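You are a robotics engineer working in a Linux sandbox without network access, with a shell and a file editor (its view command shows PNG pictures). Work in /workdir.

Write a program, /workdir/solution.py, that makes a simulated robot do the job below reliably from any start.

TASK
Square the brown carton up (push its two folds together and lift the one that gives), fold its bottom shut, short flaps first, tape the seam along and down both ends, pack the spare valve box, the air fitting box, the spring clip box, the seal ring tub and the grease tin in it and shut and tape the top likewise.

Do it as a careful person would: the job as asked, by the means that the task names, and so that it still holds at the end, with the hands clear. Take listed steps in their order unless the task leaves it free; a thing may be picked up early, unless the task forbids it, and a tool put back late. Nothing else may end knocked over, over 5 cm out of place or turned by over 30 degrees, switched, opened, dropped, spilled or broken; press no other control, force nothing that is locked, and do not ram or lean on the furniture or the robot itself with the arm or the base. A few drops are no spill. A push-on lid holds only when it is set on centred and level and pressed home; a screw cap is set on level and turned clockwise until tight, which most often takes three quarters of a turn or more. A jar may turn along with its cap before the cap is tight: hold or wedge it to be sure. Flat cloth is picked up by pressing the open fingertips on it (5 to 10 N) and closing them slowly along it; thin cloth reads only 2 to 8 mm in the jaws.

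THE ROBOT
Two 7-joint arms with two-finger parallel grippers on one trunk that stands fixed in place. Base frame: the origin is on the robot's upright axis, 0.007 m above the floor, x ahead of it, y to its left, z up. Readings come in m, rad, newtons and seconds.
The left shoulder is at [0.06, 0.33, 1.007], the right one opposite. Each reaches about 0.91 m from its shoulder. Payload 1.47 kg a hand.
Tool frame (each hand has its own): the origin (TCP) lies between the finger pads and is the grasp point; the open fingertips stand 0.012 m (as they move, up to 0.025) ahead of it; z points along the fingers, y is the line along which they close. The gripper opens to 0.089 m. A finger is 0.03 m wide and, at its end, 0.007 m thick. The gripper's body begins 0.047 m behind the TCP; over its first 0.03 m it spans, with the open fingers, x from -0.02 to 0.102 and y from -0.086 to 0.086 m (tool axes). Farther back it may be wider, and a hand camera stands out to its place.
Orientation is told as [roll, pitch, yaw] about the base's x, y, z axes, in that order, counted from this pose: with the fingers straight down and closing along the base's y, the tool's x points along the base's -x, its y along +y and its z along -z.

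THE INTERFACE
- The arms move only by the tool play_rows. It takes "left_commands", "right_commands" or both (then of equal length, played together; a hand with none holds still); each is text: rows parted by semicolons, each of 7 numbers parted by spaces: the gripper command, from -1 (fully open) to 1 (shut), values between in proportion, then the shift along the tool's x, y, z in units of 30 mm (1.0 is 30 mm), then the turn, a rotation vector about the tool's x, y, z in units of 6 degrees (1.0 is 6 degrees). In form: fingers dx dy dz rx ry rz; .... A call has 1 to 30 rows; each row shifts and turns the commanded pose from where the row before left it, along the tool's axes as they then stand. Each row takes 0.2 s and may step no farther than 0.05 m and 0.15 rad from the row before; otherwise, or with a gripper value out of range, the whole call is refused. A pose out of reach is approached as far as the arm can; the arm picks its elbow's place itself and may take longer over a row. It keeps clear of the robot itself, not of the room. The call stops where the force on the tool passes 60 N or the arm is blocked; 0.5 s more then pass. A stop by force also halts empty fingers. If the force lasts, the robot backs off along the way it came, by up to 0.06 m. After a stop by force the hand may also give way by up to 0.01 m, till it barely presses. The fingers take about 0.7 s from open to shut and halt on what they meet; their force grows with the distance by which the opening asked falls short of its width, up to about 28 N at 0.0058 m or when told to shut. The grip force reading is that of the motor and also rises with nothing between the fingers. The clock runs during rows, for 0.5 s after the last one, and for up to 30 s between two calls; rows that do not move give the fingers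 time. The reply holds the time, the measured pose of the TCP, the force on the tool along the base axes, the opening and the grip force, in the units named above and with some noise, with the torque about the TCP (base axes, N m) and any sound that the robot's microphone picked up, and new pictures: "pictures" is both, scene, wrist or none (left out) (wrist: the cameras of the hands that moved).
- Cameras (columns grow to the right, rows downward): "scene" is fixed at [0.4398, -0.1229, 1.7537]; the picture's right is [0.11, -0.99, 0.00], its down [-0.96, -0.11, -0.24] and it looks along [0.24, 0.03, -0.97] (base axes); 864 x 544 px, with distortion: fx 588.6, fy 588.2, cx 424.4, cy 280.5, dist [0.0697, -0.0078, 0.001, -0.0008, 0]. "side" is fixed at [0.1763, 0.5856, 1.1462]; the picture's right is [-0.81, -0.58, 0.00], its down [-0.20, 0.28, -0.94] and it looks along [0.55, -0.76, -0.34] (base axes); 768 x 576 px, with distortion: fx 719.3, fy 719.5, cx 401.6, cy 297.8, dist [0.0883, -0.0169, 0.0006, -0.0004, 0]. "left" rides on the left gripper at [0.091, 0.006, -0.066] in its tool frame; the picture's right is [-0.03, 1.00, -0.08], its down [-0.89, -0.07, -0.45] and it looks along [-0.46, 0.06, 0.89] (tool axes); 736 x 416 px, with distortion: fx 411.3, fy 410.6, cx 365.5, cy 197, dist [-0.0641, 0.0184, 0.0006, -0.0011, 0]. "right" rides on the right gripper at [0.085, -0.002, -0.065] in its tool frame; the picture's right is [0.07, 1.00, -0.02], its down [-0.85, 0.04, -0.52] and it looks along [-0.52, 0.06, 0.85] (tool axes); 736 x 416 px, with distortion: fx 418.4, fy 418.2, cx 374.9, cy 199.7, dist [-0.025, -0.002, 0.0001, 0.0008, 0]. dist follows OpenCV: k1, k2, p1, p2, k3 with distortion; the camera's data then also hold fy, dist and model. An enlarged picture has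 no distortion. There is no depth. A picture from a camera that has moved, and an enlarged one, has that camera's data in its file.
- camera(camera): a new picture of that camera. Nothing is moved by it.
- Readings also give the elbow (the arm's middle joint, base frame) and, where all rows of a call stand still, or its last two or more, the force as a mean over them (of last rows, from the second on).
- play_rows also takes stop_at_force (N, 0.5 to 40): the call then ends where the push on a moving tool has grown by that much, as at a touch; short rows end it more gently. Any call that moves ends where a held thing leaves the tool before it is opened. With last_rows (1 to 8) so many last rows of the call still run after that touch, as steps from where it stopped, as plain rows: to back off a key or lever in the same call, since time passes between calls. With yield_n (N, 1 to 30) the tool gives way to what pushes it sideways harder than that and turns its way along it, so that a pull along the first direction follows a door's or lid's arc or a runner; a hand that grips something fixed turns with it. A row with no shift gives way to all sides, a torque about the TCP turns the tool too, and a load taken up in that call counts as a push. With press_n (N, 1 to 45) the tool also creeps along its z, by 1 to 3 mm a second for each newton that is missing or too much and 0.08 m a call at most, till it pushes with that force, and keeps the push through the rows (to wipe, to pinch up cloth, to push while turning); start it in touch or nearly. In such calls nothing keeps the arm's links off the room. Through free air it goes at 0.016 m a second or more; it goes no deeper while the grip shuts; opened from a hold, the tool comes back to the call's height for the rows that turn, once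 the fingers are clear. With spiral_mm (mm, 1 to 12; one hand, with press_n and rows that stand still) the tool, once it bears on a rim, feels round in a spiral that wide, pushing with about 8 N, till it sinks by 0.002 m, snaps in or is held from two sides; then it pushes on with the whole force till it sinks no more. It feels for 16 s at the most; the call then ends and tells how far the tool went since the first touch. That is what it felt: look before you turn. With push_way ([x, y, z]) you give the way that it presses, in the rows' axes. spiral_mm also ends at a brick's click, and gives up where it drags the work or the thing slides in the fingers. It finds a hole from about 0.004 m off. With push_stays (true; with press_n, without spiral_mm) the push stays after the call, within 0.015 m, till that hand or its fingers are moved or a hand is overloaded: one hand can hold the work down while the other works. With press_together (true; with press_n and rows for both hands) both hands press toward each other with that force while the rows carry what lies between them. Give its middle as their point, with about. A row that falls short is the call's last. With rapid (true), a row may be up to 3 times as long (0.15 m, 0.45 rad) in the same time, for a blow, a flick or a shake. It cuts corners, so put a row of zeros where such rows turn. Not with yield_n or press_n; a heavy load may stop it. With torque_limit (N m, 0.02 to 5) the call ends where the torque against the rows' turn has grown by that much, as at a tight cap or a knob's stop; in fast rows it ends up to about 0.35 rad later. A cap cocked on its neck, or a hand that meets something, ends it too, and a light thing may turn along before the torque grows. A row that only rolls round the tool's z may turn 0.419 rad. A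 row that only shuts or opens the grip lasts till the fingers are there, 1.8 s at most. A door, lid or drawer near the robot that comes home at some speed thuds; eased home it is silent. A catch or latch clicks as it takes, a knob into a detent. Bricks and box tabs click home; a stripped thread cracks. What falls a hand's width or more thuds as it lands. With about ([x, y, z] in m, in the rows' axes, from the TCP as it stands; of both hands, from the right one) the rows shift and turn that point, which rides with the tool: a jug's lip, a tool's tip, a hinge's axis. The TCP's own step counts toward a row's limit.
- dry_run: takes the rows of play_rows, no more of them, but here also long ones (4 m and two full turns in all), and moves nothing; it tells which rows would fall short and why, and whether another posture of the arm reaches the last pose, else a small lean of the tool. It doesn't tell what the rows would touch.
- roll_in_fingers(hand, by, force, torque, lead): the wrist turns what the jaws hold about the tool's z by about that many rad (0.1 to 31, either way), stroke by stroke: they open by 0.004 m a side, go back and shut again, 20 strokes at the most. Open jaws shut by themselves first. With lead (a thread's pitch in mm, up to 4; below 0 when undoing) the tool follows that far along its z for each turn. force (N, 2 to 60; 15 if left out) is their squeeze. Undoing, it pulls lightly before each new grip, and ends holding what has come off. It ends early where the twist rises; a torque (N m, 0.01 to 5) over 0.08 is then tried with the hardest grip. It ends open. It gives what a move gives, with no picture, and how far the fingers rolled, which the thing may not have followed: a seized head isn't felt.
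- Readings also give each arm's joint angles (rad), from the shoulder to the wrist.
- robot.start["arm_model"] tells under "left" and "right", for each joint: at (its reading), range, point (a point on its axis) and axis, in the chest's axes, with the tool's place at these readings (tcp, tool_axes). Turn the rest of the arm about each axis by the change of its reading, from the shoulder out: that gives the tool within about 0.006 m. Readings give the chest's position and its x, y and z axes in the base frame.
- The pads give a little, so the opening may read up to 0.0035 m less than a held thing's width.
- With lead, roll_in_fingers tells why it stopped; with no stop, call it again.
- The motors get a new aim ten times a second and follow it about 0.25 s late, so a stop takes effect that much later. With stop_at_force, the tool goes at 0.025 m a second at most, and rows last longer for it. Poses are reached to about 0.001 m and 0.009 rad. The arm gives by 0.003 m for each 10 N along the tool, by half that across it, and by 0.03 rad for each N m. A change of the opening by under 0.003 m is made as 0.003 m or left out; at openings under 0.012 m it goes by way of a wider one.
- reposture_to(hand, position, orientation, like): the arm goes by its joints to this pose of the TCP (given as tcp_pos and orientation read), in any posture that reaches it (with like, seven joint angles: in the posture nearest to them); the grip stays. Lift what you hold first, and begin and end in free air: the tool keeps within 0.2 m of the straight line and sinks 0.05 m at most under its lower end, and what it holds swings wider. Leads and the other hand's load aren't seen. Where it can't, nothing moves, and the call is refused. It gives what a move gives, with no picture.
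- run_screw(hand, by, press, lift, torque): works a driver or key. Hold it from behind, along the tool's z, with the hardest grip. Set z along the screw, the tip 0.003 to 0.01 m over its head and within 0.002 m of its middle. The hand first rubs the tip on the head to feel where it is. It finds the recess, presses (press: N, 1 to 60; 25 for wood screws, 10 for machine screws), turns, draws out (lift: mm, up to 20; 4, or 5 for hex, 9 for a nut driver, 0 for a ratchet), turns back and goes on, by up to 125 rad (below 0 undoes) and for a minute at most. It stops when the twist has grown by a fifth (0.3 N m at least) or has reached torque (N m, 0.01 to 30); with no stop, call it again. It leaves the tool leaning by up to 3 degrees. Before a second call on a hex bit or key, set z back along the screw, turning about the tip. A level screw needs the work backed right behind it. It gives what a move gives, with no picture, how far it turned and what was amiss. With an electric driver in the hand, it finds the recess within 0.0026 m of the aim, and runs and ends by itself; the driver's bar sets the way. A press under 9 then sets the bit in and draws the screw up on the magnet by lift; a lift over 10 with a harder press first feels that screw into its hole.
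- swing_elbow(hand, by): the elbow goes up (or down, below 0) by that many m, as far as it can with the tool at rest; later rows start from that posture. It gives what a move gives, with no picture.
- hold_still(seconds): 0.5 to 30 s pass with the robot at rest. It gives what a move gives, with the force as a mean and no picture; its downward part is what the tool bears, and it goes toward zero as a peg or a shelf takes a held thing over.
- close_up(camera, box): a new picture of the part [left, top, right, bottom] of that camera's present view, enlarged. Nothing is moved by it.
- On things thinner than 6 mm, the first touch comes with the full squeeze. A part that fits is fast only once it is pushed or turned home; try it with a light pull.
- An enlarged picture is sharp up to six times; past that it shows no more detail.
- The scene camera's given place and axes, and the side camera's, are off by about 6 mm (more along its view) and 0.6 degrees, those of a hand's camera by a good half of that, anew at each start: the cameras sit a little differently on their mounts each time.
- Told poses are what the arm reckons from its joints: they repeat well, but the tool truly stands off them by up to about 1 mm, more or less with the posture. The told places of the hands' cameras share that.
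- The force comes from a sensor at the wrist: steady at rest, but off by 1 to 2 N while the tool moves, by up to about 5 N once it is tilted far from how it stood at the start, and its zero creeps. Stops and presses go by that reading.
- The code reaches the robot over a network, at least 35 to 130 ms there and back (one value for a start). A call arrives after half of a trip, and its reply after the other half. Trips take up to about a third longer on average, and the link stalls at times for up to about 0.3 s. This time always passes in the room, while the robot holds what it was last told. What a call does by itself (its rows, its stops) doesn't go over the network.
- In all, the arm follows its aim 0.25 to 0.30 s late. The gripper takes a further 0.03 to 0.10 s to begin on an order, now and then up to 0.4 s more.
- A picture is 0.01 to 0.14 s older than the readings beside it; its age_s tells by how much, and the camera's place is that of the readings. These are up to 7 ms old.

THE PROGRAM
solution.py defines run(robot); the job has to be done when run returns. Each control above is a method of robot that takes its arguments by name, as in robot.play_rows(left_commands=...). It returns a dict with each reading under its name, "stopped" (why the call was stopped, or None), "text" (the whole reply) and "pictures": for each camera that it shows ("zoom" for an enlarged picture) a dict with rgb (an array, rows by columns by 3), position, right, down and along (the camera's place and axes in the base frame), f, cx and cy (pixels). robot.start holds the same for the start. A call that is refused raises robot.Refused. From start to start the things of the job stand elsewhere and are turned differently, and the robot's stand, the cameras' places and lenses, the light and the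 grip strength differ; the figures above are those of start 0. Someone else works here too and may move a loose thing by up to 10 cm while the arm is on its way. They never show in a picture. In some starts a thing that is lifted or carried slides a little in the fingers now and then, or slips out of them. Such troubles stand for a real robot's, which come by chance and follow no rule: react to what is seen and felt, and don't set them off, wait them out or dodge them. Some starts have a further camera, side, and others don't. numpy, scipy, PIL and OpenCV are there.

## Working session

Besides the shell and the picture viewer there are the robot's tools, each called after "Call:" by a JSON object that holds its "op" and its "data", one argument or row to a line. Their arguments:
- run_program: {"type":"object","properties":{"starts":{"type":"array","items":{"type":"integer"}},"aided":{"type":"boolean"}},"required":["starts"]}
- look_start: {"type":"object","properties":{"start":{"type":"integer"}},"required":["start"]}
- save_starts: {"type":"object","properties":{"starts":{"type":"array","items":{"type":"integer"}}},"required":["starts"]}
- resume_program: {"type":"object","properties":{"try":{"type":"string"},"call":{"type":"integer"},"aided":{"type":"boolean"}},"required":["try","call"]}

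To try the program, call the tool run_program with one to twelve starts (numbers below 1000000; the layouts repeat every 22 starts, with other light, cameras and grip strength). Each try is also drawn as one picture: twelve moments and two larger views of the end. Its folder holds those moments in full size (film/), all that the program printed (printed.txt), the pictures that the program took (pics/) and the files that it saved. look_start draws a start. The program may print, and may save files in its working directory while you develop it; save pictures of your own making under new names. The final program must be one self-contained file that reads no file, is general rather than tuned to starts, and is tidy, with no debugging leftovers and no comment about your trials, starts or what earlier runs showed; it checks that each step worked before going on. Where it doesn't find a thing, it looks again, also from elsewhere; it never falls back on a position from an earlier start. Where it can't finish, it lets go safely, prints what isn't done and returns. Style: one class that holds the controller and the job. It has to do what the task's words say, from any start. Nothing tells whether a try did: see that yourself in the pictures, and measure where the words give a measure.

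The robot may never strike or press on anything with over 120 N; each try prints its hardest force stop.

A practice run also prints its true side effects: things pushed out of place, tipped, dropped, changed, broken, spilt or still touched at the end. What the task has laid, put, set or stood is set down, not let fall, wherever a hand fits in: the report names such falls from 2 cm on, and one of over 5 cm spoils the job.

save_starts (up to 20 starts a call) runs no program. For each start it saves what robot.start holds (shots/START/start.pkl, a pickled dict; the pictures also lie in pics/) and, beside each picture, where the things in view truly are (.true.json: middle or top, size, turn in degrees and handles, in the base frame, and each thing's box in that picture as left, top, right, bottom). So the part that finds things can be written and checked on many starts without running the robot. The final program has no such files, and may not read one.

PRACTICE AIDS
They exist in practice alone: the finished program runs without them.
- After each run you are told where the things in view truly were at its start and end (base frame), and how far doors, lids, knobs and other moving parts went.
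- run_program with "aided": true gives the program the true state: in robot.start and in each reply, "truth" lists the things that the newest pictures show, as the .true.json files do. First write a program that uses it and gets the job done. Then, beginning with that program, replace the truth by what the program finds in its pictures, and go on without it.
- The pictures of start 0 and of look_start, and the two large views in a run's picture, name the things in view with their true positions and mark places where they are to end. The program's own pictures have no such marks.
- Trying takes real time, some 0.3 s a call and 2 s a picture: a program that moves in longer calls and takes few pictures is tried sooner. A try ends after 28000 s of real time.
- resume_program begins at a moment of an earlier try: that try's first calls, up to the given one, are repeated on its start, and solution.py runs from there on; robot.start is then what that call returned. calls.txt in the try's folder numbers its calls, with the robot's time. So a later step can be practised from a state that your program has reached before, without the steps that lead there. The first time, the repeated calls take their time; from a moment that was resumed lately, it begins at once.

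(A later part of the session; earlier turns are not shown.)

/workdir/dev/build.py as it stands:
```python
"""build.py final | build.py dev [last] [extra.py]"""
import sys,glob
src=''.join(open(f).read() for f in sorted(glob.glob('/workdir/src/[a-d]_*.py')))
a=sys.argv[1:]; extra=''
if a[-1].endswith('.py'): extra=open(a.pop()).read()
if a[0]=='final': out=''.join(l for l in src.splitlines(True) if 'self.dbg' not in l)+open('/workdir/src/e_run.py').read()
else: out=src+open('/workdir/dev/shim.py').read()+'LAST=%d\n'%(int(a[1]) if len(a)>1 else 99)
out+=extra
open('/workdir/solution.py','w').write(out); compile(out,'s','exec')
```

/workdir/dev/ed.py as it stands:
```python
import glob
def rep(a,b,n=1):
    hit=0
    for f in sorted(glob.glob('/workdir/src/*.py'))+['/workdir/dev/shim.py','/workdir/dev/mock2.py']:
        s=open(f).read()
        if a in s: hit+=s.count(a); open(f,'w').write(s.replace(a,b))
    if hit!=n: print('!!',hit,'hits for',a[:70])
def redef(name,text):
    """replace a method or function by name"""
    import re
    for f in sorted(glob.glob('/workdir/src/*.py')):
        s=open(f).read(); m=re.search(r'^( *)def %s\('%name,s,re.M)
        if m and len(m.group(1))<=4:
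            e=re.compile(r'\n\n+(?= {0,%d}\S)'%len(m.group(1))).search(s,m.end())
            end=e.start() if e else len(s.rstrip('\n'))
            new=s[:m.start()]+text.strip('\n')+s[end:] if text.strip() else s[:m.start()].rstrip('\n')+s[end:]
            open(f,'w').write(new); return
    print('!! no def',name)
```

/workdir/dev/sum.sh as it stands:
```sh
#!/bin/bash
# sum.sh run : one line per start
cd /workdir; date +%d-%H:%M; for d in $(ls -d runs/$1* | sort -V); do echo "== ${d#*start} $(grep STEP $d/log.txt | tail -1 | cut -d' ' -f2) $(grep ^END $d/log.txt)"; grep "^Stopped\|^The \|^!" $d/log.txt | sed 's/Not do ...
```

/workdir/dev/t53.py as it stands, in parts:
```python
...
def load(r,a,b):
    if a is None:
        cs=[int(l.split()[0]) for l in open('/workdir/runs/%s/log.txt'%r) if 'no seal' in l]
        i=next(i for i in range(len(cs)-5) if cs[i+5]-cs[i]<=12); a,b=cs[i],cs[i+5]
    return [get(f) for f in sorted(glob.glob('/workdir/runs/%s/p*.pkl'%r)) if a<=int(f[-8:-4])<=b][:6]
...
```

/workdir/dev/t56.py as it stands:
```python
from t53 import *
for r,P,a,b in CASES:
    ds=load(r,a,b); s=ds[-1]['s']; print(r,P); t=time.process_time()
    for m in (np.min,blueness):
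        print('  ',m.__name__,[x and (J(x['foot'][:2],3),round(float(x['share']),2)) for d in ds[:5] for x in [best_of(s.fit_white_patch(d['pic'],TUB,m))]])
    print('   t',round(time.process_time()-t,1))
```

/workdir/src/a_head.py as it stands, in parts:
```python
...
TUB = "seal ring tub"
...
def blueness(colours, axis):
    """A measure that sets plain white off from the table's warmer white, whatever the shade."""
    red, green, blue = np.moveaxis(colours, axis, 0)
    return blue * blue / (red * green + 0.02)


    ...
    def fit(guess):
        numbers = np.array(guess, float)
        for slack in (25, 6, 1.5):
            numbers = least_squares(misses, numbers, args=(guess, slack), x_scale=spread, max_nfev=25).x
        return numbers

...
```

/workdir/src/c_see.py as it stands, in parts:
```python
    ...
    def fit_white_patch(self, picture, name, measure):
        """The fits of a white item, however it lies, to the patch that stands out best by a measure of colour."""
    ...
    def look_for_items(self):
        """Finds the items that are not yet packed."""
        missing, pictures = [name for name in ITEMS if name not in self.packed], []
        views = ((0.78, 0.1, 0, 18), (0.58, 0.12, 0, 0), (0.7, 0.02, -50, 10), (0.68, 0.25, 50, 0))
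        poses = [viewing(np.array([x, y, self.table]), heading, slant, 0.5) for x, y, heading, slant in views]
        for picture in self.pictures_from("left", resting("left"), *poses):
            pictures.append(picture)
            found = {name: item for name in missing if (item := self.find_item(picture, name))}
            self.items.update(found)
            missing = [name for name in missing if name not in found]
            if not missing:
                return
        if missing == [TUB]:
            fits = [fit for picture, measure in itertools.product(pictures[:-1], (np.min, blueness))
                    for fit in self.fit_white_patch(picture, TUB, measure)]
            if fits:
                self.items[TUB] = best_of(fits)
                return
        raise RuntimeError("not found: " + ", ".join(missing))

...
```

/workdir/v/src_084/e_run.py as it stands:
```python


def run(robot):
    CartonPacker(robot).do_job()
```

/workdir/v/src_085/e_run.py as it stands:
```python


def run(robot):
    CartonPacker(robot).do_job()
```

```bash
cd /workdir && python3 - <<'E'
import sys; sys.path.insert(0,'dev')
from ed import *
rep("return blue * blue / (red * green + 0.02)","return (blue * blue / (red * green + 0.02)) ** 2")
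E
cd dev && python3 t56.py | grep -v "min \|   t" ; cd .. ; sed -n 560,1002p src/d_job.py
```

```text
065_start181 (0.812, 0.119, 0.78)
   blueness [('[0.813 0.118]', 0.97), ('[0.812 0.117]', 0.98), None, ('[0.812 0.118]', 0.97), ('[0.812 0.117]', 0.9)]
065_start182 (0.755, 0.228, 0.781)
   blueness [('[0.755 0.228]', 0.97), ('[0.755 0.229]', 0.93), ('[0.755 0.228]', 0.95), ('[0.755 0.226]', 0.76), ('[0.755 0.228]', 0.91)]
064_start140 (0.641, 0.022, 0.793)
   blueness [('[0.641 0.020]', 0.95), ('[0.641 0.021]', 0.85), ('[0.641 0.021]', 0.91), ('[0.641 0.021]', 0.86), ('[0.641 0.020]', 0.94)]
085_start189 [0.845 0.236 0.   ]
   blueness [('[0.845 0.236]', 0.92), None, None, ('[0.845 0.235]', 0.94), ('[0.845 0.236]', 0.9)]
065_start183 None
   blueness [None, None, ('[0.699 0.275]', 0.7), None, None]
082_start302 None
   blueness [None, None, None, None, None]
085_start247 None
   blueness [None, None, None, None, None]
        self.move(right=shifted(self.on_long_flap("right", 0), 0.03 * Z), speed=0.05)
        self.move(right=[self.on_long_flap("right", angle) for angle in (0, 5, 15, 30, 45, 60, 75, 84, 70, 55)],
                  speed=0.045)

    def shut_long_flaps(self):
        """Shuts the long flaps anew, which have been folded before."""
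        for hand in HANDS[::-1]:
            self.travel(hand, shifted(self.on_long_flap(hand, 10, 0.01, 0.01), 0.05 * Z))
            self.fingers(hand, 0)
            self.move(**{hand: [self.on_long_flap(hand, angle, 0.01, 0.005) for angle in (10, 30, 50)]}, speed=0.06)
        self.close_seam()

    def close_seam(self):
        """Shuts the right long flap by its face, which leaves the seam free for the left hand and its flap."""
        self.move(right=[self.on_long_flap("right", *step) for step in
                         ((48, 0.028, 0.006), (62, 0.03, 0.002), (76, 0.032), (90, 0.032))], speed=0.045)
        if self.move(left=[self.on_long_flap("left", angle) for angle in (60, 75, 90)], stop_at_force=18):
            raise RuntimeError("a long flap jammed")
        self.shift("left", -0.007 * Z, speed=0.04)
        self.shift("right", 0.03 * Z, 0.1 * Z + 0.1 * level(self.heading + 90))
        self.hold_seam()

    def hold_seam(self):
        """Makes the left hand press firmly on the shut flaps; a stop of either arm takes that pressure off."""
        for _ in range(4):
            self.shift("left", (self.force("left")[2] - 20) / STIFFNESS * Z, speed=0.04)
            offset = self.pose("left")[0] - self.on_long_flap("left", 90)[0]
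            if self.force("left")[2] > 16 or offset[2] < -0.007:
                break
        self.seam_held = -0.007 < offset[2] < 0.008 and np.linalg.norm(offset) < 0.032
        if not self.seam_held:
            raise RuntimeError("the flaps are not held shut")

    # ---------------------------------------------------------------------------------------------------- taping

    def holding_gun(self, gun):
        """The pose of the right hand that gives the gun a pose."""
        position, rotation = self.gun_in_hand
        return gun[0] + gun[1] @ position, gun[1] @ rotation

    def roller_at(self, along, height, slope, across=0):
        """The pose that puts the roller at a point by the seam, with the handle rising at a slope along it."""
        back = cos(slope) * level(self.heading) + sin(slope) * Z
        side = level(self.heading + 90)
        point = self.at(along, across, self.middle + HALF_HEIGHT + BOARD / 2 + height)
        return self.holding_gun((point, np.column_stack([-back, np.cross(back, side), side])))

    def take_gun(self):
        """Takes up the gun by its handle, after bringing it to lie so that this can be done."""
        self.gun_in_hand = grip_on_gun()
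        for _ in range(10):
            self.look_for_gun()
            remedy = self.remedy_for_gun()
            if remedy:
                remedy()
                if self.seam_held:
                    self.hold_seam()
                    self.look_at_seam()
            elif self.look_closely_at_gun():
                if self.grip_handle(self.holding_gun(self.gun)):
                    self.gun_as_gripped = self.find_gun_in_hand(self.picture("right", open_hand=False))
                    if self.gun_as_gripped is not None:
                        self.holding["right"], self.handle_width = True, self.now["right_opening"]
                        self.shift("right", 0.06 * Z, speed=0.05)
                        return
                self.leave_handle()
        raise RuntimeError("the tape gun could not be taken up")

    def remedy_for_gun(self):
        """What has to be done next so that the gun can be taken up as it lies, or None."""
        origin, axes = self.gun
        end, hub_up = origin + axes @ GUN_END, axes[2, 2]
        if hub_up < -0.5 and self.inside_table(end) < -0.03 and abs(heading_of(axes[:, 0]) + 8) < 15:
            return self.roll_gun_over
        if (hub_up < 0.5 or axes[:, 0] @ level(self.bearing("right", origin + axes @ GUN_GRIP)) < -0.25
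                or np.any(distance_to(self.standing_carton(), [origin, end]) < (0.07, 0.13))):
            return self.fetch_gun
        if not self.within_reach("right", shifted(self.holding_gun(self.gun), 0.05 * Z)):
            return self.pull_gun
        return None

    def grip_handle(self, pose, opening=0.065):
        """Lowers the right fingers round the gun's handle and shuts them; returns whether they have it."""
        self.opening["right"] = opening
        self.move(right=shifted(pose, 0.045 * Z), speed=0.1)
        self.move(right=pose, stop_at_force=4)
        if np.linalg.norm(self.pose("right")[0] - pose[0]) > 0.005:
            return False
        self.fingers("right", 0)
        return self.has_hold("right")

    def leave_handle(self):
        self.holding["right"] = False
        self.fingers("right", 0.075)
        self.shift("right", 0.05 * Z, 0.08 * Z - 0.04 * X)

    def measure_gun_in_hand(self):
        slip = self.find_gun_in_hand(self.picture("right", open_hand=False))
        if slip is None:
            raise RuntimeError("the tape gun sits askew in the fingers")
        self.gun_in_hand = grip_on_gun(*(slip - self.gun_as_gripped))

    def pull_gun(self):
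        """Slides the gun nearer: by its handle if it lies crosswise, which turns it too, or else by its roll."""
        origin, axes = self.gun
        outward = level(self.bearing("right", origin + axes @ GUN_HUB))
        crosswise = outward @ axes[:, 1]
        if abs(crosswise) > 0.5:
            top, to_edge = [-0.215, GUN_GRIP[1], 0.012], 0.014
            way = -0.06 * unit(outward + np.sign(crosswise) * axes[:, 1])
        else:
            top, to_edge, way = GUN_HUB, ROLL_RADIUS, -0.07 * outward
        self.drag("right", self.hooking("right", origin + axes @ top, to_edge, way), way)

    def drag_gun(self):
        """Slides a fallen gun by its roll toward the free part of the table, if the fingers get at that."""
        origin, axes = self.gun
        top = origin + axes @ (GUN_HUB * [1, 1, axes[2, 2]])
        doubt = 0.027 * (abs(axes[2, 2]) < 0.5)  # the place of a gun that stands on edge is known only roughly
        way = (0.1 + 2 * doubt) * unit((self.brink - 0.1 * Y - top) * [1, 1, 0])
        try:
            pose = self.hooking("right", top, ROLL_RADIUS + doubt, way, self.standing_carton())
        except RuntimeError:
            self.swing_gun()
        else:
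            self.drag("right", pose, way)

    def swing_gun(self):
        """Swings a fallen gun's handle sideways, toward the free part of the table."""
        origin, axes = self.gun
        point, side = origin + axes @ GUN_HANDLE, np.cross(Z, axes[:, 0])
        way = 0.1 * np.sign(side @ (self.brink - point)) * side + 0.03 * axes[:, 0]
        self.drag("right", self.hooking("right", point, 0.027, way, self.standing_carton()), way)

    def fetch_gun(self):
        """Brings a fallen gun to the table's edge, and its handle toward the robot as far as one grip allows."""
        (origin, axes), carton = self.gun, self.standing_carton()
        point, middle, heading = origin + axes @ GUN_HANDLE, origin + axes @ GUN_MIDDLE, heading_of(axes[:, 0])
        way, bearing = (self.brink - middle) * [1, 1, 0], self.bearing("right", point)
        aside = wrap(2 * (heading - bearing)) / 2
        for pitch in (0, 10, 20, 30, GUN_PITCH):
            grip = point, tool(bearing + aside, pitch)
            room = distance_to(carton, hand_points(grip, OPEN)).min()
            if room > 0.01 and self.within_reach("right", shifted(grip, 0.1 * Z)):
                break
        else:
            self.drag_gun()
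            return
        twist = np.clip(aside + wrap(heading_of(self.edges[0][0]) - 8 - heading), pitch - 130, 130 - pitch) - aside
        turns = [turn(Z, angle) for angle in np.linspace(0, twist, 6)]
        if abs(axes[2, 2]) < 0.5:  # it stands on edge, and is tilted till it comes to lie
            way += 0.05 * X
            tilt = np.sign(level(heading + 90) @ level(bearing))
            turns = [turn(level(heading), tilt * angle) for angle in (0, 25, 50)]
        poses = [grip, shifted(grip, way * [0.3, 0.5, 0])]
        poses += [(middle + way + rotation @ (point - middle), rotation @ grip[1]) for rotation in turns]
        self.travel("right", shifted(grip, 0.1 * Z))
        gripped = self.grip_handle(grip, OPEN)
        if gripped:
            self.move(right=[shifted(pose, 0.012 * Z) for pose in poses] + poses[-1:], speed=0.1)
        self.leave_handle()
        if not gripped:
            self.swing_gun()

    def roll_gun_over(self):
        """Rolls over a gun that lies hub down at the table's edge, with the hand in line with its handle."""
        def on_end(lift, roll, pitch=90):
            origin, axes = self.gun
            return origin + axes @ GUN_END + lift * Z, tool(heading_of(axes[:, 0]), pitch) @ turn(Z, -roll)

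        self.travel("right", on_end(0.08, 35, 80), POSTURE_ROLL)
        if self.grip_handle(on_end(0, 8)):
            self.move(right=[on_end(0.027 * sin(roll) ** 0.5, roll) for roll in range(20, 181, 20)])
        self.fingers("right", 0.05)
        self.move(right=[shifted(self.aim["right"], 0.045 * Z), on_end(0.12, 90, 60)], speed=0.1)

    def place_for_gun(self):
        """The pose in which the gun was found, or the nearest to it that the arm reaches."""
        home, axes = self.gun_home
        middle = home + axes @ GUN_MIDDLE
        nearer = -level(self.bearing("right", middle))
        choices = itertools.product(np.arange(0, 0.2, 0.01), range(-60, 61, 6))
        for distance, twist in sorted(choices, key=lambda choice: (choice[0] / 0.04) ** 4 + (choice[1] / 25) ** 4):
            rotation = turn(Z, twist) @ axes
            place = middle + distance * nearer - rotation @ GUN_MIDDLE, rotation
            if self.within_reach("right", shifted(self.holding_gun(place), 0.05 * Z)):
                return place
        raise RuntimeError("the tape gun's place is out of reach")

    def put_gun_back(self):
        pose = self.holding_gun(self.place_for_gun())
        self.travel("right", (np.array([0.6, -0.5, self.table + 0.27]), tool(-20, 40)))
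        self.move(right=[shifted(pose, 0.12 * Z - 0.05 * X), shifted(pose, 0.035 * Z)], speed=0.15)
        self.move(right=shifted(pose, 0.001 * Z), stop_at_force=10)
        self.leave_handle()

    def roll_on_wall(self, end, slope, *heights):
        """Presses the roller on the near (1) or far (-1) wall at height after height; returns the along aimed at."""
        along = end * (HALF_LENGTH + BOARD + ROLLER + 0.012)
        self.move(right=self.roller_at(along, heights[0], slope), speed=0.1)
        self.gun_weight, opening, push = self.force("right"), self.now["right_opening"], 0
        for height in heights:
            for _ in range(8):
                along -= end * np.clip((6.5 - push) * (1 / STIFFNESS + GUN_GIVE * sin(slope) ** 2), -0.004, 0.012)
                self.roll((along, height, slope))
                push = end * (self.force("right") - self.gun_weight) @ level(self.heading)
                pried = self.now["right_opening"] > opening + 0.0009  # a weak grip passes on no more
                if push > (4.3 if pried else 5.7):
                    break
            else:
                raise RuntimeError("the roller did not bear on the carton's end")
        return along

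    def roll_on_seam(self, height, *stops):
        """Rolls from stop to stop, each an along and a slope, and keeps up the push; returns the height aimed at."""
        for along, slope in stops:
            for _ in range(3):
                self.roll((along, height, slope))
                push = np.linalg.norm(self.force("right") - self.gun_weight)
                height += np.clip((push - 8) * (1 / STIFFNESS + GUN_GIVE * cos(slope) ** 2), -0.005, 0.004)
                if push > 5.5:
                    break
            else:
                raise RuntimeError("the roller did not bear on the seam")
        return height

    def roll(self, *way):
        self.move(right=[self.roller_at(*point) for point in way], speed=0.04, spin=20)

    def raise_gun(self):
        """Turns the held gun upright, with its roller low over the free table, and takes it beside the carton."""
        tipped = np.array([self.spot[0] + 0.1, -0.52, self.table + 0.085]), turn(Z, -10) @ turn(Y, 30)
        upright = self.roller_at(-0.19, 0.07 - self.middle - HALF_HEIGHT, 81, -0.26)
        self.move(right=[self.holding_gun(tipped), upright])
        self.travel("right", self.roller_at(-0.17, -0.02, 81, -0.18), POSTURE_TAPE)
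        self.measure_gun_in_hand()

    def lay_strip(self):
        """Lays one strip up the far end, along the seam and down the near end, and cuts it."""
        end = HALF_LENGTH + BOARD
        way_in = [self.roller_at(-0.165, -0.052, 81, across) for across in (-0.1, 0)]
        if self.overreach("right", way_in[-1]) > STRETCH / 2:
            self.askew, self.seam_held = self.heading - 10, False
            raise RuntimeError("the carton has to be turned to bring its far end within reach")
        self.hold_seam()
        self.move(right=way_in, speed=0.15)
        if self.now["right_opening"] < self.handle_width - 0.0002:
            raise RuntimeError("the tape gun's handle has slid to the fingertips")
        self.sounds = []
        far = self.roll_on_wall(-1, 81, -0.052)
        self.roll((far, -0.008, 76), (-end - 0.008, 0.003, 74), (-end - 0.004, ROLLER, 73), (-end + 0.006, ROLLER, 73))
        height = self.roll_on_seam(0.007, (-end + 0.014, 73), (-0.075, 73), (-0.025, 73))
        if "rip" not in self.sounds:
            raise RuntimeError("the tape was not heard to unroll")

        # Tape and roller hold the flaps now; the left hand makes way, and then steadies the carton from the side.
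        # It leans far out, which keeps its forearm clear of the gun's handle.
        pin = placed(self.at(0.02, 0.048, self.middle + HALF_HEIGHT), tool(86, -54))
        lifted = shifted(self.aim["left"], 0.06 * Z + 0.01 * level(self.heading))
        self.seam_held = False
        self.move(left=[lifted, shifted(lifted, 0.12 * level(self.heading - 90)), shifted(pin, 0.05 * Z + 0.16 * Y)])
        self.roll_on_seam(height, (0.02, 66), (0.07, 58), (end - 0.008, 42))
        self.move(left=shifted(pin, 0.025 * Z))
        self.move(left=shifted(pin, -0.012 * Z), speed=0.04)
        self.roll((end, ROLLER, 40), (end + 0.02, ROLLER, 40))
        near = self.roll_on_wall(1, 39, -0.012, -0.033, -0.053)

        # Raising the handle brings the blade to the wall.
        self.sounds = []
        for slope in (44, 48, 51, 54):
            self.roll((near + 0.003, -0.053, slope))
            if "snap" in self.sounds:
                break
        self.move(right=self.roller_at(0.165, -0.05, 45), speed=0.13)
        self.move(left=[shifted(pin, 0.025 * Z), shifted(pin, 0.09 * Z + 0.16 * Y)])
        self.move(right=[self.roller_at(0.165, 0.04, 50), self.roller_at(0.12, 0.1, 50, -0.03)], speed=0.13)

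    def tape_seam(self):
        """Tapes the seam; once more if the tape is not seen all along."""
        strips = 0
        while self.seam_held or not self.tape_is_laid():
            if strips == 2:
                raise RuntimeError("the tape does not lie all along the seam and down both ends")
            if not self.seam_held:
                self.turn_shut(self.askew)
                self.shut_long_flaps()
            self.look_at_seam()
            self.take_gun()
            self.raise_gun()
            self.lay_strip()
            self.put_gun_back()
            strips += 1

    def tidy_gun(self):
        """Puts the gun back if it is not where it belongs."""
        self.look_for_gun()
        (origin, axes), (home, home_axes) = self.gun, self.place_for_gun()
        if (np.linalg.norm(origin - home + (axes - home_axes) @ GUN_MIDDLE) > 0.02
                or abs(wrap(heading_of(axes[:, 0]) - heading_of(home_axes[:, 0]))) > 10):
            self.take_gun()
            self.put_gun_back()

    # --------------------------------------------------------------------------------------------------- packing

    def pack(self):
        """Packs the items that are left, while the right hand backs the carton."""
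        for name in ITEMS:
            if name not in self.packed:
                self.look_for_items()
                self.pack_item(name)
        self.leave_carton()
        self.look_at_carton(shut=False)

    def pack_item(self, name):
        kind = ITEMS[name]
        for _ in range(8):
            grip = self.plan_grip(self.items[name], self.others(name), [kind["pitch"]], kind["lead"], 0)
            if not grip:
                self.leave_carton()
                self.rearrange([name])
                continue
            self.back_up_carton()
            if self.pick(name, *grip, kind["lead"]):
                self.put_in(name)
                return
        raise RuntimeError(f"the {name} could not be packed")

    def backing_pose(self):
        """The pose in which the right fingertips lie against the carton's near long wall."""
        point = self.at(0, -HALF_WIDTH - BOARD - 0.001, 0.08)
        return placed(point, tool(self.heading - 90, 60), np.array([0.0145, 0, 0.012]))

    def backs_carton(self):
        return np.linalg.norm(self.aim["right"][0] - self.backing_pose()[0]) < 0.02

    def back_up_carton(self):
        """Sets the right hand against the carton, so that it cannot be pushed that way."""
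        away, pose = level(self.heading - 90), self.backing_pose()
        if not self.backs_carton():
            self.travel("right", shifted(pose, 0.17 * Z - 0.06 * away))
            self.opening["right"] = OPEN
            self.move(right=shifted(pose, -0.03 * away))
        self.move(right=pose, speed=0.04)

    def leave_carton(self):
        if self.backs_carton():
            self.shift("right", -0.06 * level(self.heading - 90), 0.17 * Z)

    def put_in(self, name):
        """Carries the held item over the flaps, lowers it into the middle of the carton and on into its slot."""
        kind, far = ITEMS[name], self.heading - 180
        item = dict(self.items[name], foot=self.at(*kind["slot"], 2 * BOARD))
        slot = self.grip_pose(item, far + kind["turn"], kind["pitch"], kind["lead"])
        gate = (self.at(0, 0, 0.275), tool(far, 18))
        way_in = [shifted(gate, -0.08 * Z), shifted(slot, (0.052 if kind["round"] else 0.065) * Z)]
        (x, y, _), rotation = self.aim["left"]
        above = np.array([np.clip(self.spot[0] + 0.03, 0.9 * x, x), y, gate[0][2]])  # well within the table's edge
        self.move(left=self.reachable("left", (above, tool(heading_of(rotation[:, 0]), 18))))
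        try:
            self.move(left=[self.halfway(gate), gate])
            self.move(left=way_in, speed=0.1)
            self.set_down(item, slot, 0.011 * level(self.heading - 90))
        finally:  # an item that slips out over the opening is in the carton too
            over_opening = distance_to(self.standing_carton(), self.pose("left")[0] * [1, 1, 0])[0] < -0.02
            if over_opening and not self.holding["left"]:
                self.packed.append(name)
                del self.items[name]
        self.shift("left", 0.045 * Z, speed=0.08)
        if kind["sweep"]:
            self.sweep(item, *kind["sweep"])
        self.move(left=way_in[::-1] + [gate], speed=0.12)

    def sweep(self, item, along, pitch):
        """Pushes a box over to the near long wall; the fingers rise as they go, so that they do not wedge it."""
        _, width, height = item["size"]

        def finger(across, lift, roll):
            point = self.at(along, across, height + lift + 0.0155 * sin(pitch))
            return placed(point, tool(self.heading - 180, pitch, roll))

        self.fingers("left", 0)
        start, end = width / 2 + 0.015, width + 0.01 - HALF_WIDTH
        self.move(left=finger(start, 0.022, 11), speed=0.08)
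        self.move(left=[finger(start, -0.008, 11), finger(start - 0.008, -0.008, 4), finger(end, -0.002, -8)],
                  stop_at_force=7)
        self.move(left=[finger(end + 0.01, 0.002, -8), finger(0, 0.025, 0)], speed=0.08)

    # --------------------------------------------------------------------------------------------------- the job

    def steps(self):
        """The steps of the job, each with how often it may be begun."""
        return [("find the things", self.get_bearings, 2),
                ("make room", self.make_room, 6),
                ("square the carton up", self.stand_bottom_up, 4),
                ("fold the bottom shut", self.fold_shut, 3),
                ("tape the bottom", self.tape_seam, 6),
                ("stand it upright", self.stand_upright, 3),
                ("pack the items", self.pack, 8),
                ("fold the top shut", self.fold_shut, 3),
                ("tape the top", self.tape_seam, 6),
                ("put the tape gun back", self.tidy_gun, 3)]

    def persist(self, step, tries):
        """Does a step; where that fails, the hands let go, and it is begun anew."""
        for tried in range(tries):
            try:
                if tried:
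                    self.let_go("right")
                    if not self.seam_held:
                        self.let_go("left")
                step()
                return
            except RuntimeError:
                if tried == tries - 1:
                    raise

    def let_go(self, hand):
        """Sets down what a hand holds, and takes the hand up and away."""
        if hand == "left" and self.holding[hand]:
            self.shift(hand, (self.table - self.aim[hand][0][2]) * Z, stop_at_force=3)
            self.holding[hand] = False
            self.fingers(hand, self.now["left_opening"] + 0.012)
        rises = np.arange(0, self.table + 0.34 - self.aim[hand][0][2], 0.02)
        above = [shifted(self.aim[hand], rise * Z) for rise in rises]
        self.move(**{hand: [pose for pose in above if self.within_reach(hand, pose)][-1:]}, speed=0.12)
        if self.holding[hand]:
            self.move(right=self.reachable(hand, shifted(self.aim[hand], 0.08 * Z - 0.03 * X)))
            self.put_gun_back()
        self.rest(hand)

    def do_job(self):
        steps = self.steps()
        for done, (_, step, tries) in enumerate(steps):
            try:
                self.persist(step, tries)
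            except (RuntimeError, self.robot.Refused) as error:
                print(f"Stopped: {error}. Not done:", "; ".join(name for name, *_ in steps[done:]))
                break
        for hand in HANDS[::-1]:
            try:
                self.let_go(hand)
            except (RuntimeError, self.robot.Refused) as error:
                print(f"The {hand} hand is not clear: {error}.")
```

```bash
cd /workdir && python3 - <<'E'
import sys; sys.path.insert(0,'dev')
from ed import *
rep("for fit in self.fit_white_patch(picture, TUB, measure)]","for fit in self.fit_white_patch(picture, TUB, measure) if fit[\"share\"] > 0.8]")
E
grep -n "fit_white_patch" src/*.py; awk 'length>120' src/*.py; cat dev/chk.sh dev/tr.sh; grep roll_on_seam runs/085_start247/trace.txt | head -3; grep -n "roll:" runs/085_start247/trace.txt | head -3; cat dev/x_reach.py; grep -h -i "reach" runs/085_start*/log.txt | head
```

```text
src/c_see.py:107:    def fit_white_patch(self, picture, name, measure):
src/c_see.py:289:                    for fit in self.fit_white_patch(picture, TUB, measure) if fit["share"] > 0.8]
#!/bin/bash
# chk.sh run : summary + contacts + dodges
cd /workdir; dev/sum.sh $1; grep "leant\|passed its" runs/$1*/trace.txt | sed 's/ q\[[^]]*\]//g; s/runs.*start//; s/\/trace.txt//' | cut -c1-220 | head -12; grep "tape False" runs/$1*/log.txt | cut -c1-100
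for d in runs/$1*; do m=$(grep "set_down:[0-9]*<put_in" $d/trace.txt | grep -v fingers | wc -l); [ $m != 5 ] && echo "dodges ${d#*start}:$m "; done
cat runs/$1*/reach.txt | awk '{k=$1" "$2; if(!(k in m)||$4>m[k]) m[k]=$4} END{for(k in m) if(m[k]>6) print m[k],k}' | sort -rn | head -5
#!/bin/bash
# tr.sh from to [run]: trace lines without joints
cd /workdir; d=$(ls -d runs/${3}* | sort -V | tail -1); awk -v a=$1 -v b=$2 '$1>=a && $1<=b' $d/trace.txt | sed 's/ q\[[^]]*\]//g; s/travel:[0-9]*</T</; s/; the commanded pose is now the measured one//; s/<[a-z_]*:[0-9]*<[a-z_]*:[0-9]*//' | cut -c1-200
207 381 roll:1746<roll_on_seam:1736<lay_strip:1770 l p[629 -2 966] F[-5.4 5.1 19.8] o0.0/22 q[0.5 0.4 -0.0 1.7 0.1 0.7 1.4] r p[758 -106 1146] F[0.9 -0.6 3.7] o21.9/28 q[-0.3 0.4 0.7 1.5 0.2 0.4 2.1] heard: rip
208 382 roll:1746<roll_on_seam:1736<lay_strip:1770 l p[629 -2 966] F[-5.6 5.0 19.9] o0.0/23 q[0.5 0.4 -0.0 1.7 0.1 0.7 1.4] r p[731 -85 1146] F[1.0 -0.5 3.5] o21.9/28 q[-0.3 0.3 0.7 1.6 0.3 0.4 2.2] heard: rip
209 384 roll:1746<roll_on_seam:1736<lay_strip:1770 l p[629 -2 966] F[-5.8 5.1 19.9] o0.0/23 q[0.5 0.4 -0.0 1.7 0.1 0.7 1.4] r p[691 -54 1146] F[1.1 -0.6 3.4] o21.9/28 q[-0.3 0.2 0.7 1.8 0.3 0.3 2.2] heard: rip, rip
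203:203 375 roll:1746<roll_on_wall:1723<lay_strip:1768 l p[629 -2 966] F[-6.2 5.4 20.2] o0.0/22 q[0.5 0.4 -0.0 1.7 0.1 0.7 1.4] r p[799 -139 1083] F[0.4 0.0 -4.1] o21.9/28 q[-0.3 0.6 0.7 1.4 0.3 0.5 2.1] 
204:204 376 roll:1746<roll_on_wall:1723<lay_strip:1768 l p[629 -2 966] F[-6.4 5.4 20.3] o0.0/23 q[0.5 0.4 -0.0 1.7 0.1 0.7 1.4] r p[792 -136 1084] F[4.8 -3.0 -4.6] o21.9/28 q[-0.3 0.6 0.7 1.4 0.3 0.4 2.1] 
205:205 377 roll:1746<roll_on_wall:1723<lay_strip:1768 l p[629 -2 966] F[-6.2 5.4 20.1] o0.0/23 q[0.5 0.4 -0.0 1.7 0.1 0.7 1.4] r p[791 -136 1084] F[4.7 -3.4 -4.1] o21.9/28 q[-0.3 0.6 0.7 1.4 0.3 0.4 2.1] heard: rip

def _row(s,hand,pose):
    along = pose[1][:, 2]; wrist = pose[0] - 0.247 * along - s.arms[hand]["points"][0]
    o=1000*(np.linalg.norm(wrist - 0.076 * unit(wrist - along * (wrist @ along))) - 0.632)
    if o>-22:
        f=sys._getframe(1); names=[]
        while f and len(names)<2:
            if f.f_code.co_name not in ('move','move_pairs','shift','<genexpr>','<dictcomp>','fingers','roll'): names.append('%s:%d'%(f.f_code.co_name,f.f_lineno))
            f=f.f_back
        print('<'.join(names),hand,s.middle,'%.0f'%o,file=REACH)
    return CartonPacker.row(s,hand,pose)
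REACH=open('reach.txt','w',buffering=1)
Dev.row=_row
```

```bash
cd /workdir && python3 - <<'E'
import re,glob,pickle
import numpy as np
st=pickle.load(open('shots/0/start.pkl','rb'))
m=st['arm_model']['right']; js=m['joints'] if isinstance(m,dict) and 'joints' in m else m
print([j['range'] for j in js])
for run in ('083','084','085'):
    for f in sorted(glob.glob('runs/%s*/trace.txt'%run)):
        Q=np.array([[float(x) for x in re.findall(r'q\[([^]]*)\]',l)[-1].split()] for l in open(f) if 'lay_strip' in l and ' r p[' in l])
        if len(Q) and (run=='085' or Q[:,6].max()>2.6): n=int(f.split('start')[1].split('/')[0]); print(run,n,n%22,Q.min(0),Q.max(0))
E
dev/chk.sh 085 | tail -12; python3 dev/build.py dev 99 dev/x_reach.py
```

```text
! 109 what the left hand held has slipped out pick:1191<put_aside:1130<rearrange:1104
! 368 an item was not felt between the fingers grip:1208<pick:1190<pack_item:1841
! 498 the tape gun sits askew in the fingers measure_gun_in_hand:1618<raise_gun:1754<tape_seam:1807
== 321 9 END 511 t 949
! 56 an item was not felt between the fingers grip:1208<pick:1190<put_aside:1130
== 324 9 END 500 t 942
== 329 9 END 467 t 905
== 331 9 END 495 t 906
dodges 189:0 
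11 open_sleeve:1313<square_up:1255 left
8 tip_over:1386<stand_upright:1441 right
8 tip_over:1386<stand_bottom_up:1434 rightTraceback (most recent call last):
  File "<stdin>", line 5, in <module>
TypeError: string indices must be integers, not 'str'
```

```bash
cd /workdir && python3 - <<'E'
import re,glob,pickle
import numpy as np
st=pickle.load(open('shots/0/start.pkl','rb'))
print(re.findall(r"'range': (\[[^]]*\])",str(st['arm_model']['right'])) or str(st['arm_model']['right'])[:600])
for run in ('083','084','085'):
    for f in sorted(glob.glob('runs/%s*/trace.txt'%run)):
        Q=np.array([[float(x) for x in re.findall(r'q\[([^]]*)\]',l)[-1].split()] for l in open(f) if 'lay_strip' in l and ' r p[' in l])
        if len(Q) and (run=='085' or Q[:,6].max()>2.6): n=int(f.split('start')[1].split('/')[0]); print(run,n,n%22,Q.min(0),Q.max(0))
E
```

```text
['[[-3.05433, 3.05433]']
083 305 19 [-0.9 -0.8  0.6  1.1  0.  -0.3  1.6] [-0.2  0.7  1.8  2.5  0.6  0.9  2.8]
083 313 5 [-0.9 -0.7 -1.9  1.1 -0.4 -0.4  1.7] [2.6 0.8 1.6 2.3 0.6 0.8 3. ]
085 200 2 [-0.8 -1.1  0.3  1.4  0.4 -0.4  0.1] [0.6 0.6 1.5 2.5 2.8 0.7 1.8]
085 205 7 [-0.7 -1.   0.5  1.3  0.2 -0.6  0. ] [0.5 0.6 1.9 2.6 2.5 0.8 2. ]
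085 237 17 [-0.8 -0.6  0.7  1.2  0.3 -1.1  0.6] [0.4 0.7 1.7 2.4 2.  0.6 2.2]
085 247 5 [-0.3  0.1 -2.   1.2  0.2 -0.5  1.8] [2.6 0.8 0.7 2.3 1.  0.6 2.4]
085 314 6 [-0.7 -1.1  0.5  1.4  0.3 -0.5 -0.1] [0.4 0.6 1.6 2.6 2.6 0.8 2. ]
085 321 13 [-0.7 -1.   0.4  1.3  0.4 -0.4  0. ] [0.5 0.6 1.6 2.5 2.7 0.7 1.9]
085 324 16 [-0.6 -0.8  0.6  1.2  0.1 -0.2  2. ] [-0.2  0.7  1.6  2.5  0.8  0.8  2.8]
085 329 21 [-0.6 -1.   0.6  1.2  0.1 -0.3  1.9] [-0.2  0.6  1.7  2.6  0.9  0.8  2.2]
085 331 1 [-1.  -0.7  0.7  1.1  0.2 -0.5  1.5] [-0.1  0.7  1.9  2.5  0.7  0.9  2.6]
```

Call:
{"op": "run_program", "data": {
  "starts": [189]
}}

```text
start 189: the program ran to its end; ended at 940 s after 514 calls; force stops 0; side effects: none; picture: runs/086_start189/film.png
truly, at the start (base frame, m): brown carton middle [0.645, -0.269, 0.762], turned -89.0 degrees; spare valve box middle [0.644, -0.073, 0.779], turned -14.0 degrees; brown carton inside top [0.6, -0.27, 0.849], turned -89.0 degrees; air fitting box middle [0.718, 0.164, 0.777], turned -171.0 degrees; spring clip box middle [0.594, 0.036, 0.775], turned -144.0 degrees; seal ring tub middle [0.539, -0.107, 0.781], turned -43.0 degrees; grease tin middle [0.712, 0.035, 0.777], turned 114.0 degrees; brown carton left bottom flap middle [0.554, -0.236, 0.769], turned to 0.0 degrees (shut 90.0, open 0.0); brown carton front bottom flap middle [0.551, -0.271, 0.762], turned to 0.0 degrees (shut 90.0, open 0.0); brown carton back bottom flap middle [0.555, -0.441, 0.772], turned to 0.0 degrees (shut 90.0, open 0.0); brown carton left wall middle [0.644, -0.234, 0.769], turned to 2.0 degrees (shut 90.0, open 0.0); brown carton back wall middle [0.649, -0.439, 0.772], turned to 178.0 degrees (shut 90.0, open 0.0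)
truly, at the end (base frame, m): brown carton middle [0.674, -0.006, 0.813], turned -28.0 degrees; air fitting box middle [0.696, -0.09, 0.784], turned -170.0 degrees; spring clip box middle [0.646, -0.159, 0.782], turned 154.0 degrees; seal ring tub middle [0.621, -0.076, 0.784], turned 45.0 degrees; grease tin middle [0.582, -0.026, 0.784], turned 69.0 degrees
truly, parts that move: brown carton left bottom flap turns from 90 (shut) to 0 (open) degrees: 0 at the start, 0 to 98.5 on the way, 89.7 at the end; brown carton front bottom flap turns from 90 (shut) to 0 (open) degrees: 0 at the start, -0.1 to 90.3 on the way, 90 at the end; brown carton back bottom flap turns from 90 (shut) to 0 (open) degrees: 0 at the start, 0 to 90.3 on the way, 90 at the end; brown carton left wall turns from 90 (shut) to 0 (open) degrees: 2 at the start, 2 to 135 on the way, 91.3 at the end; brown carton back wall turns from 90 (shut) to 0 (open) degrees: 178 at the start, 45 to 178 on the way, 88.7 at the end; brown carton back top flap turns from 90 (shut) to 0 (open) degrees: 0 at the start, -0.1 to 90.3 on the way, 90.2 at the end; brown carton front top flap turns from 90 (shut) to 0 (open) degrees: 0 at the start, -0.2 to 90.3 on the way, 90.3 at the end; brown carton left top flap turns from 90 (shut) to 0 (open) degrees: 0 at the start, 0 to 97.9 on the way, 90 at the end
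```

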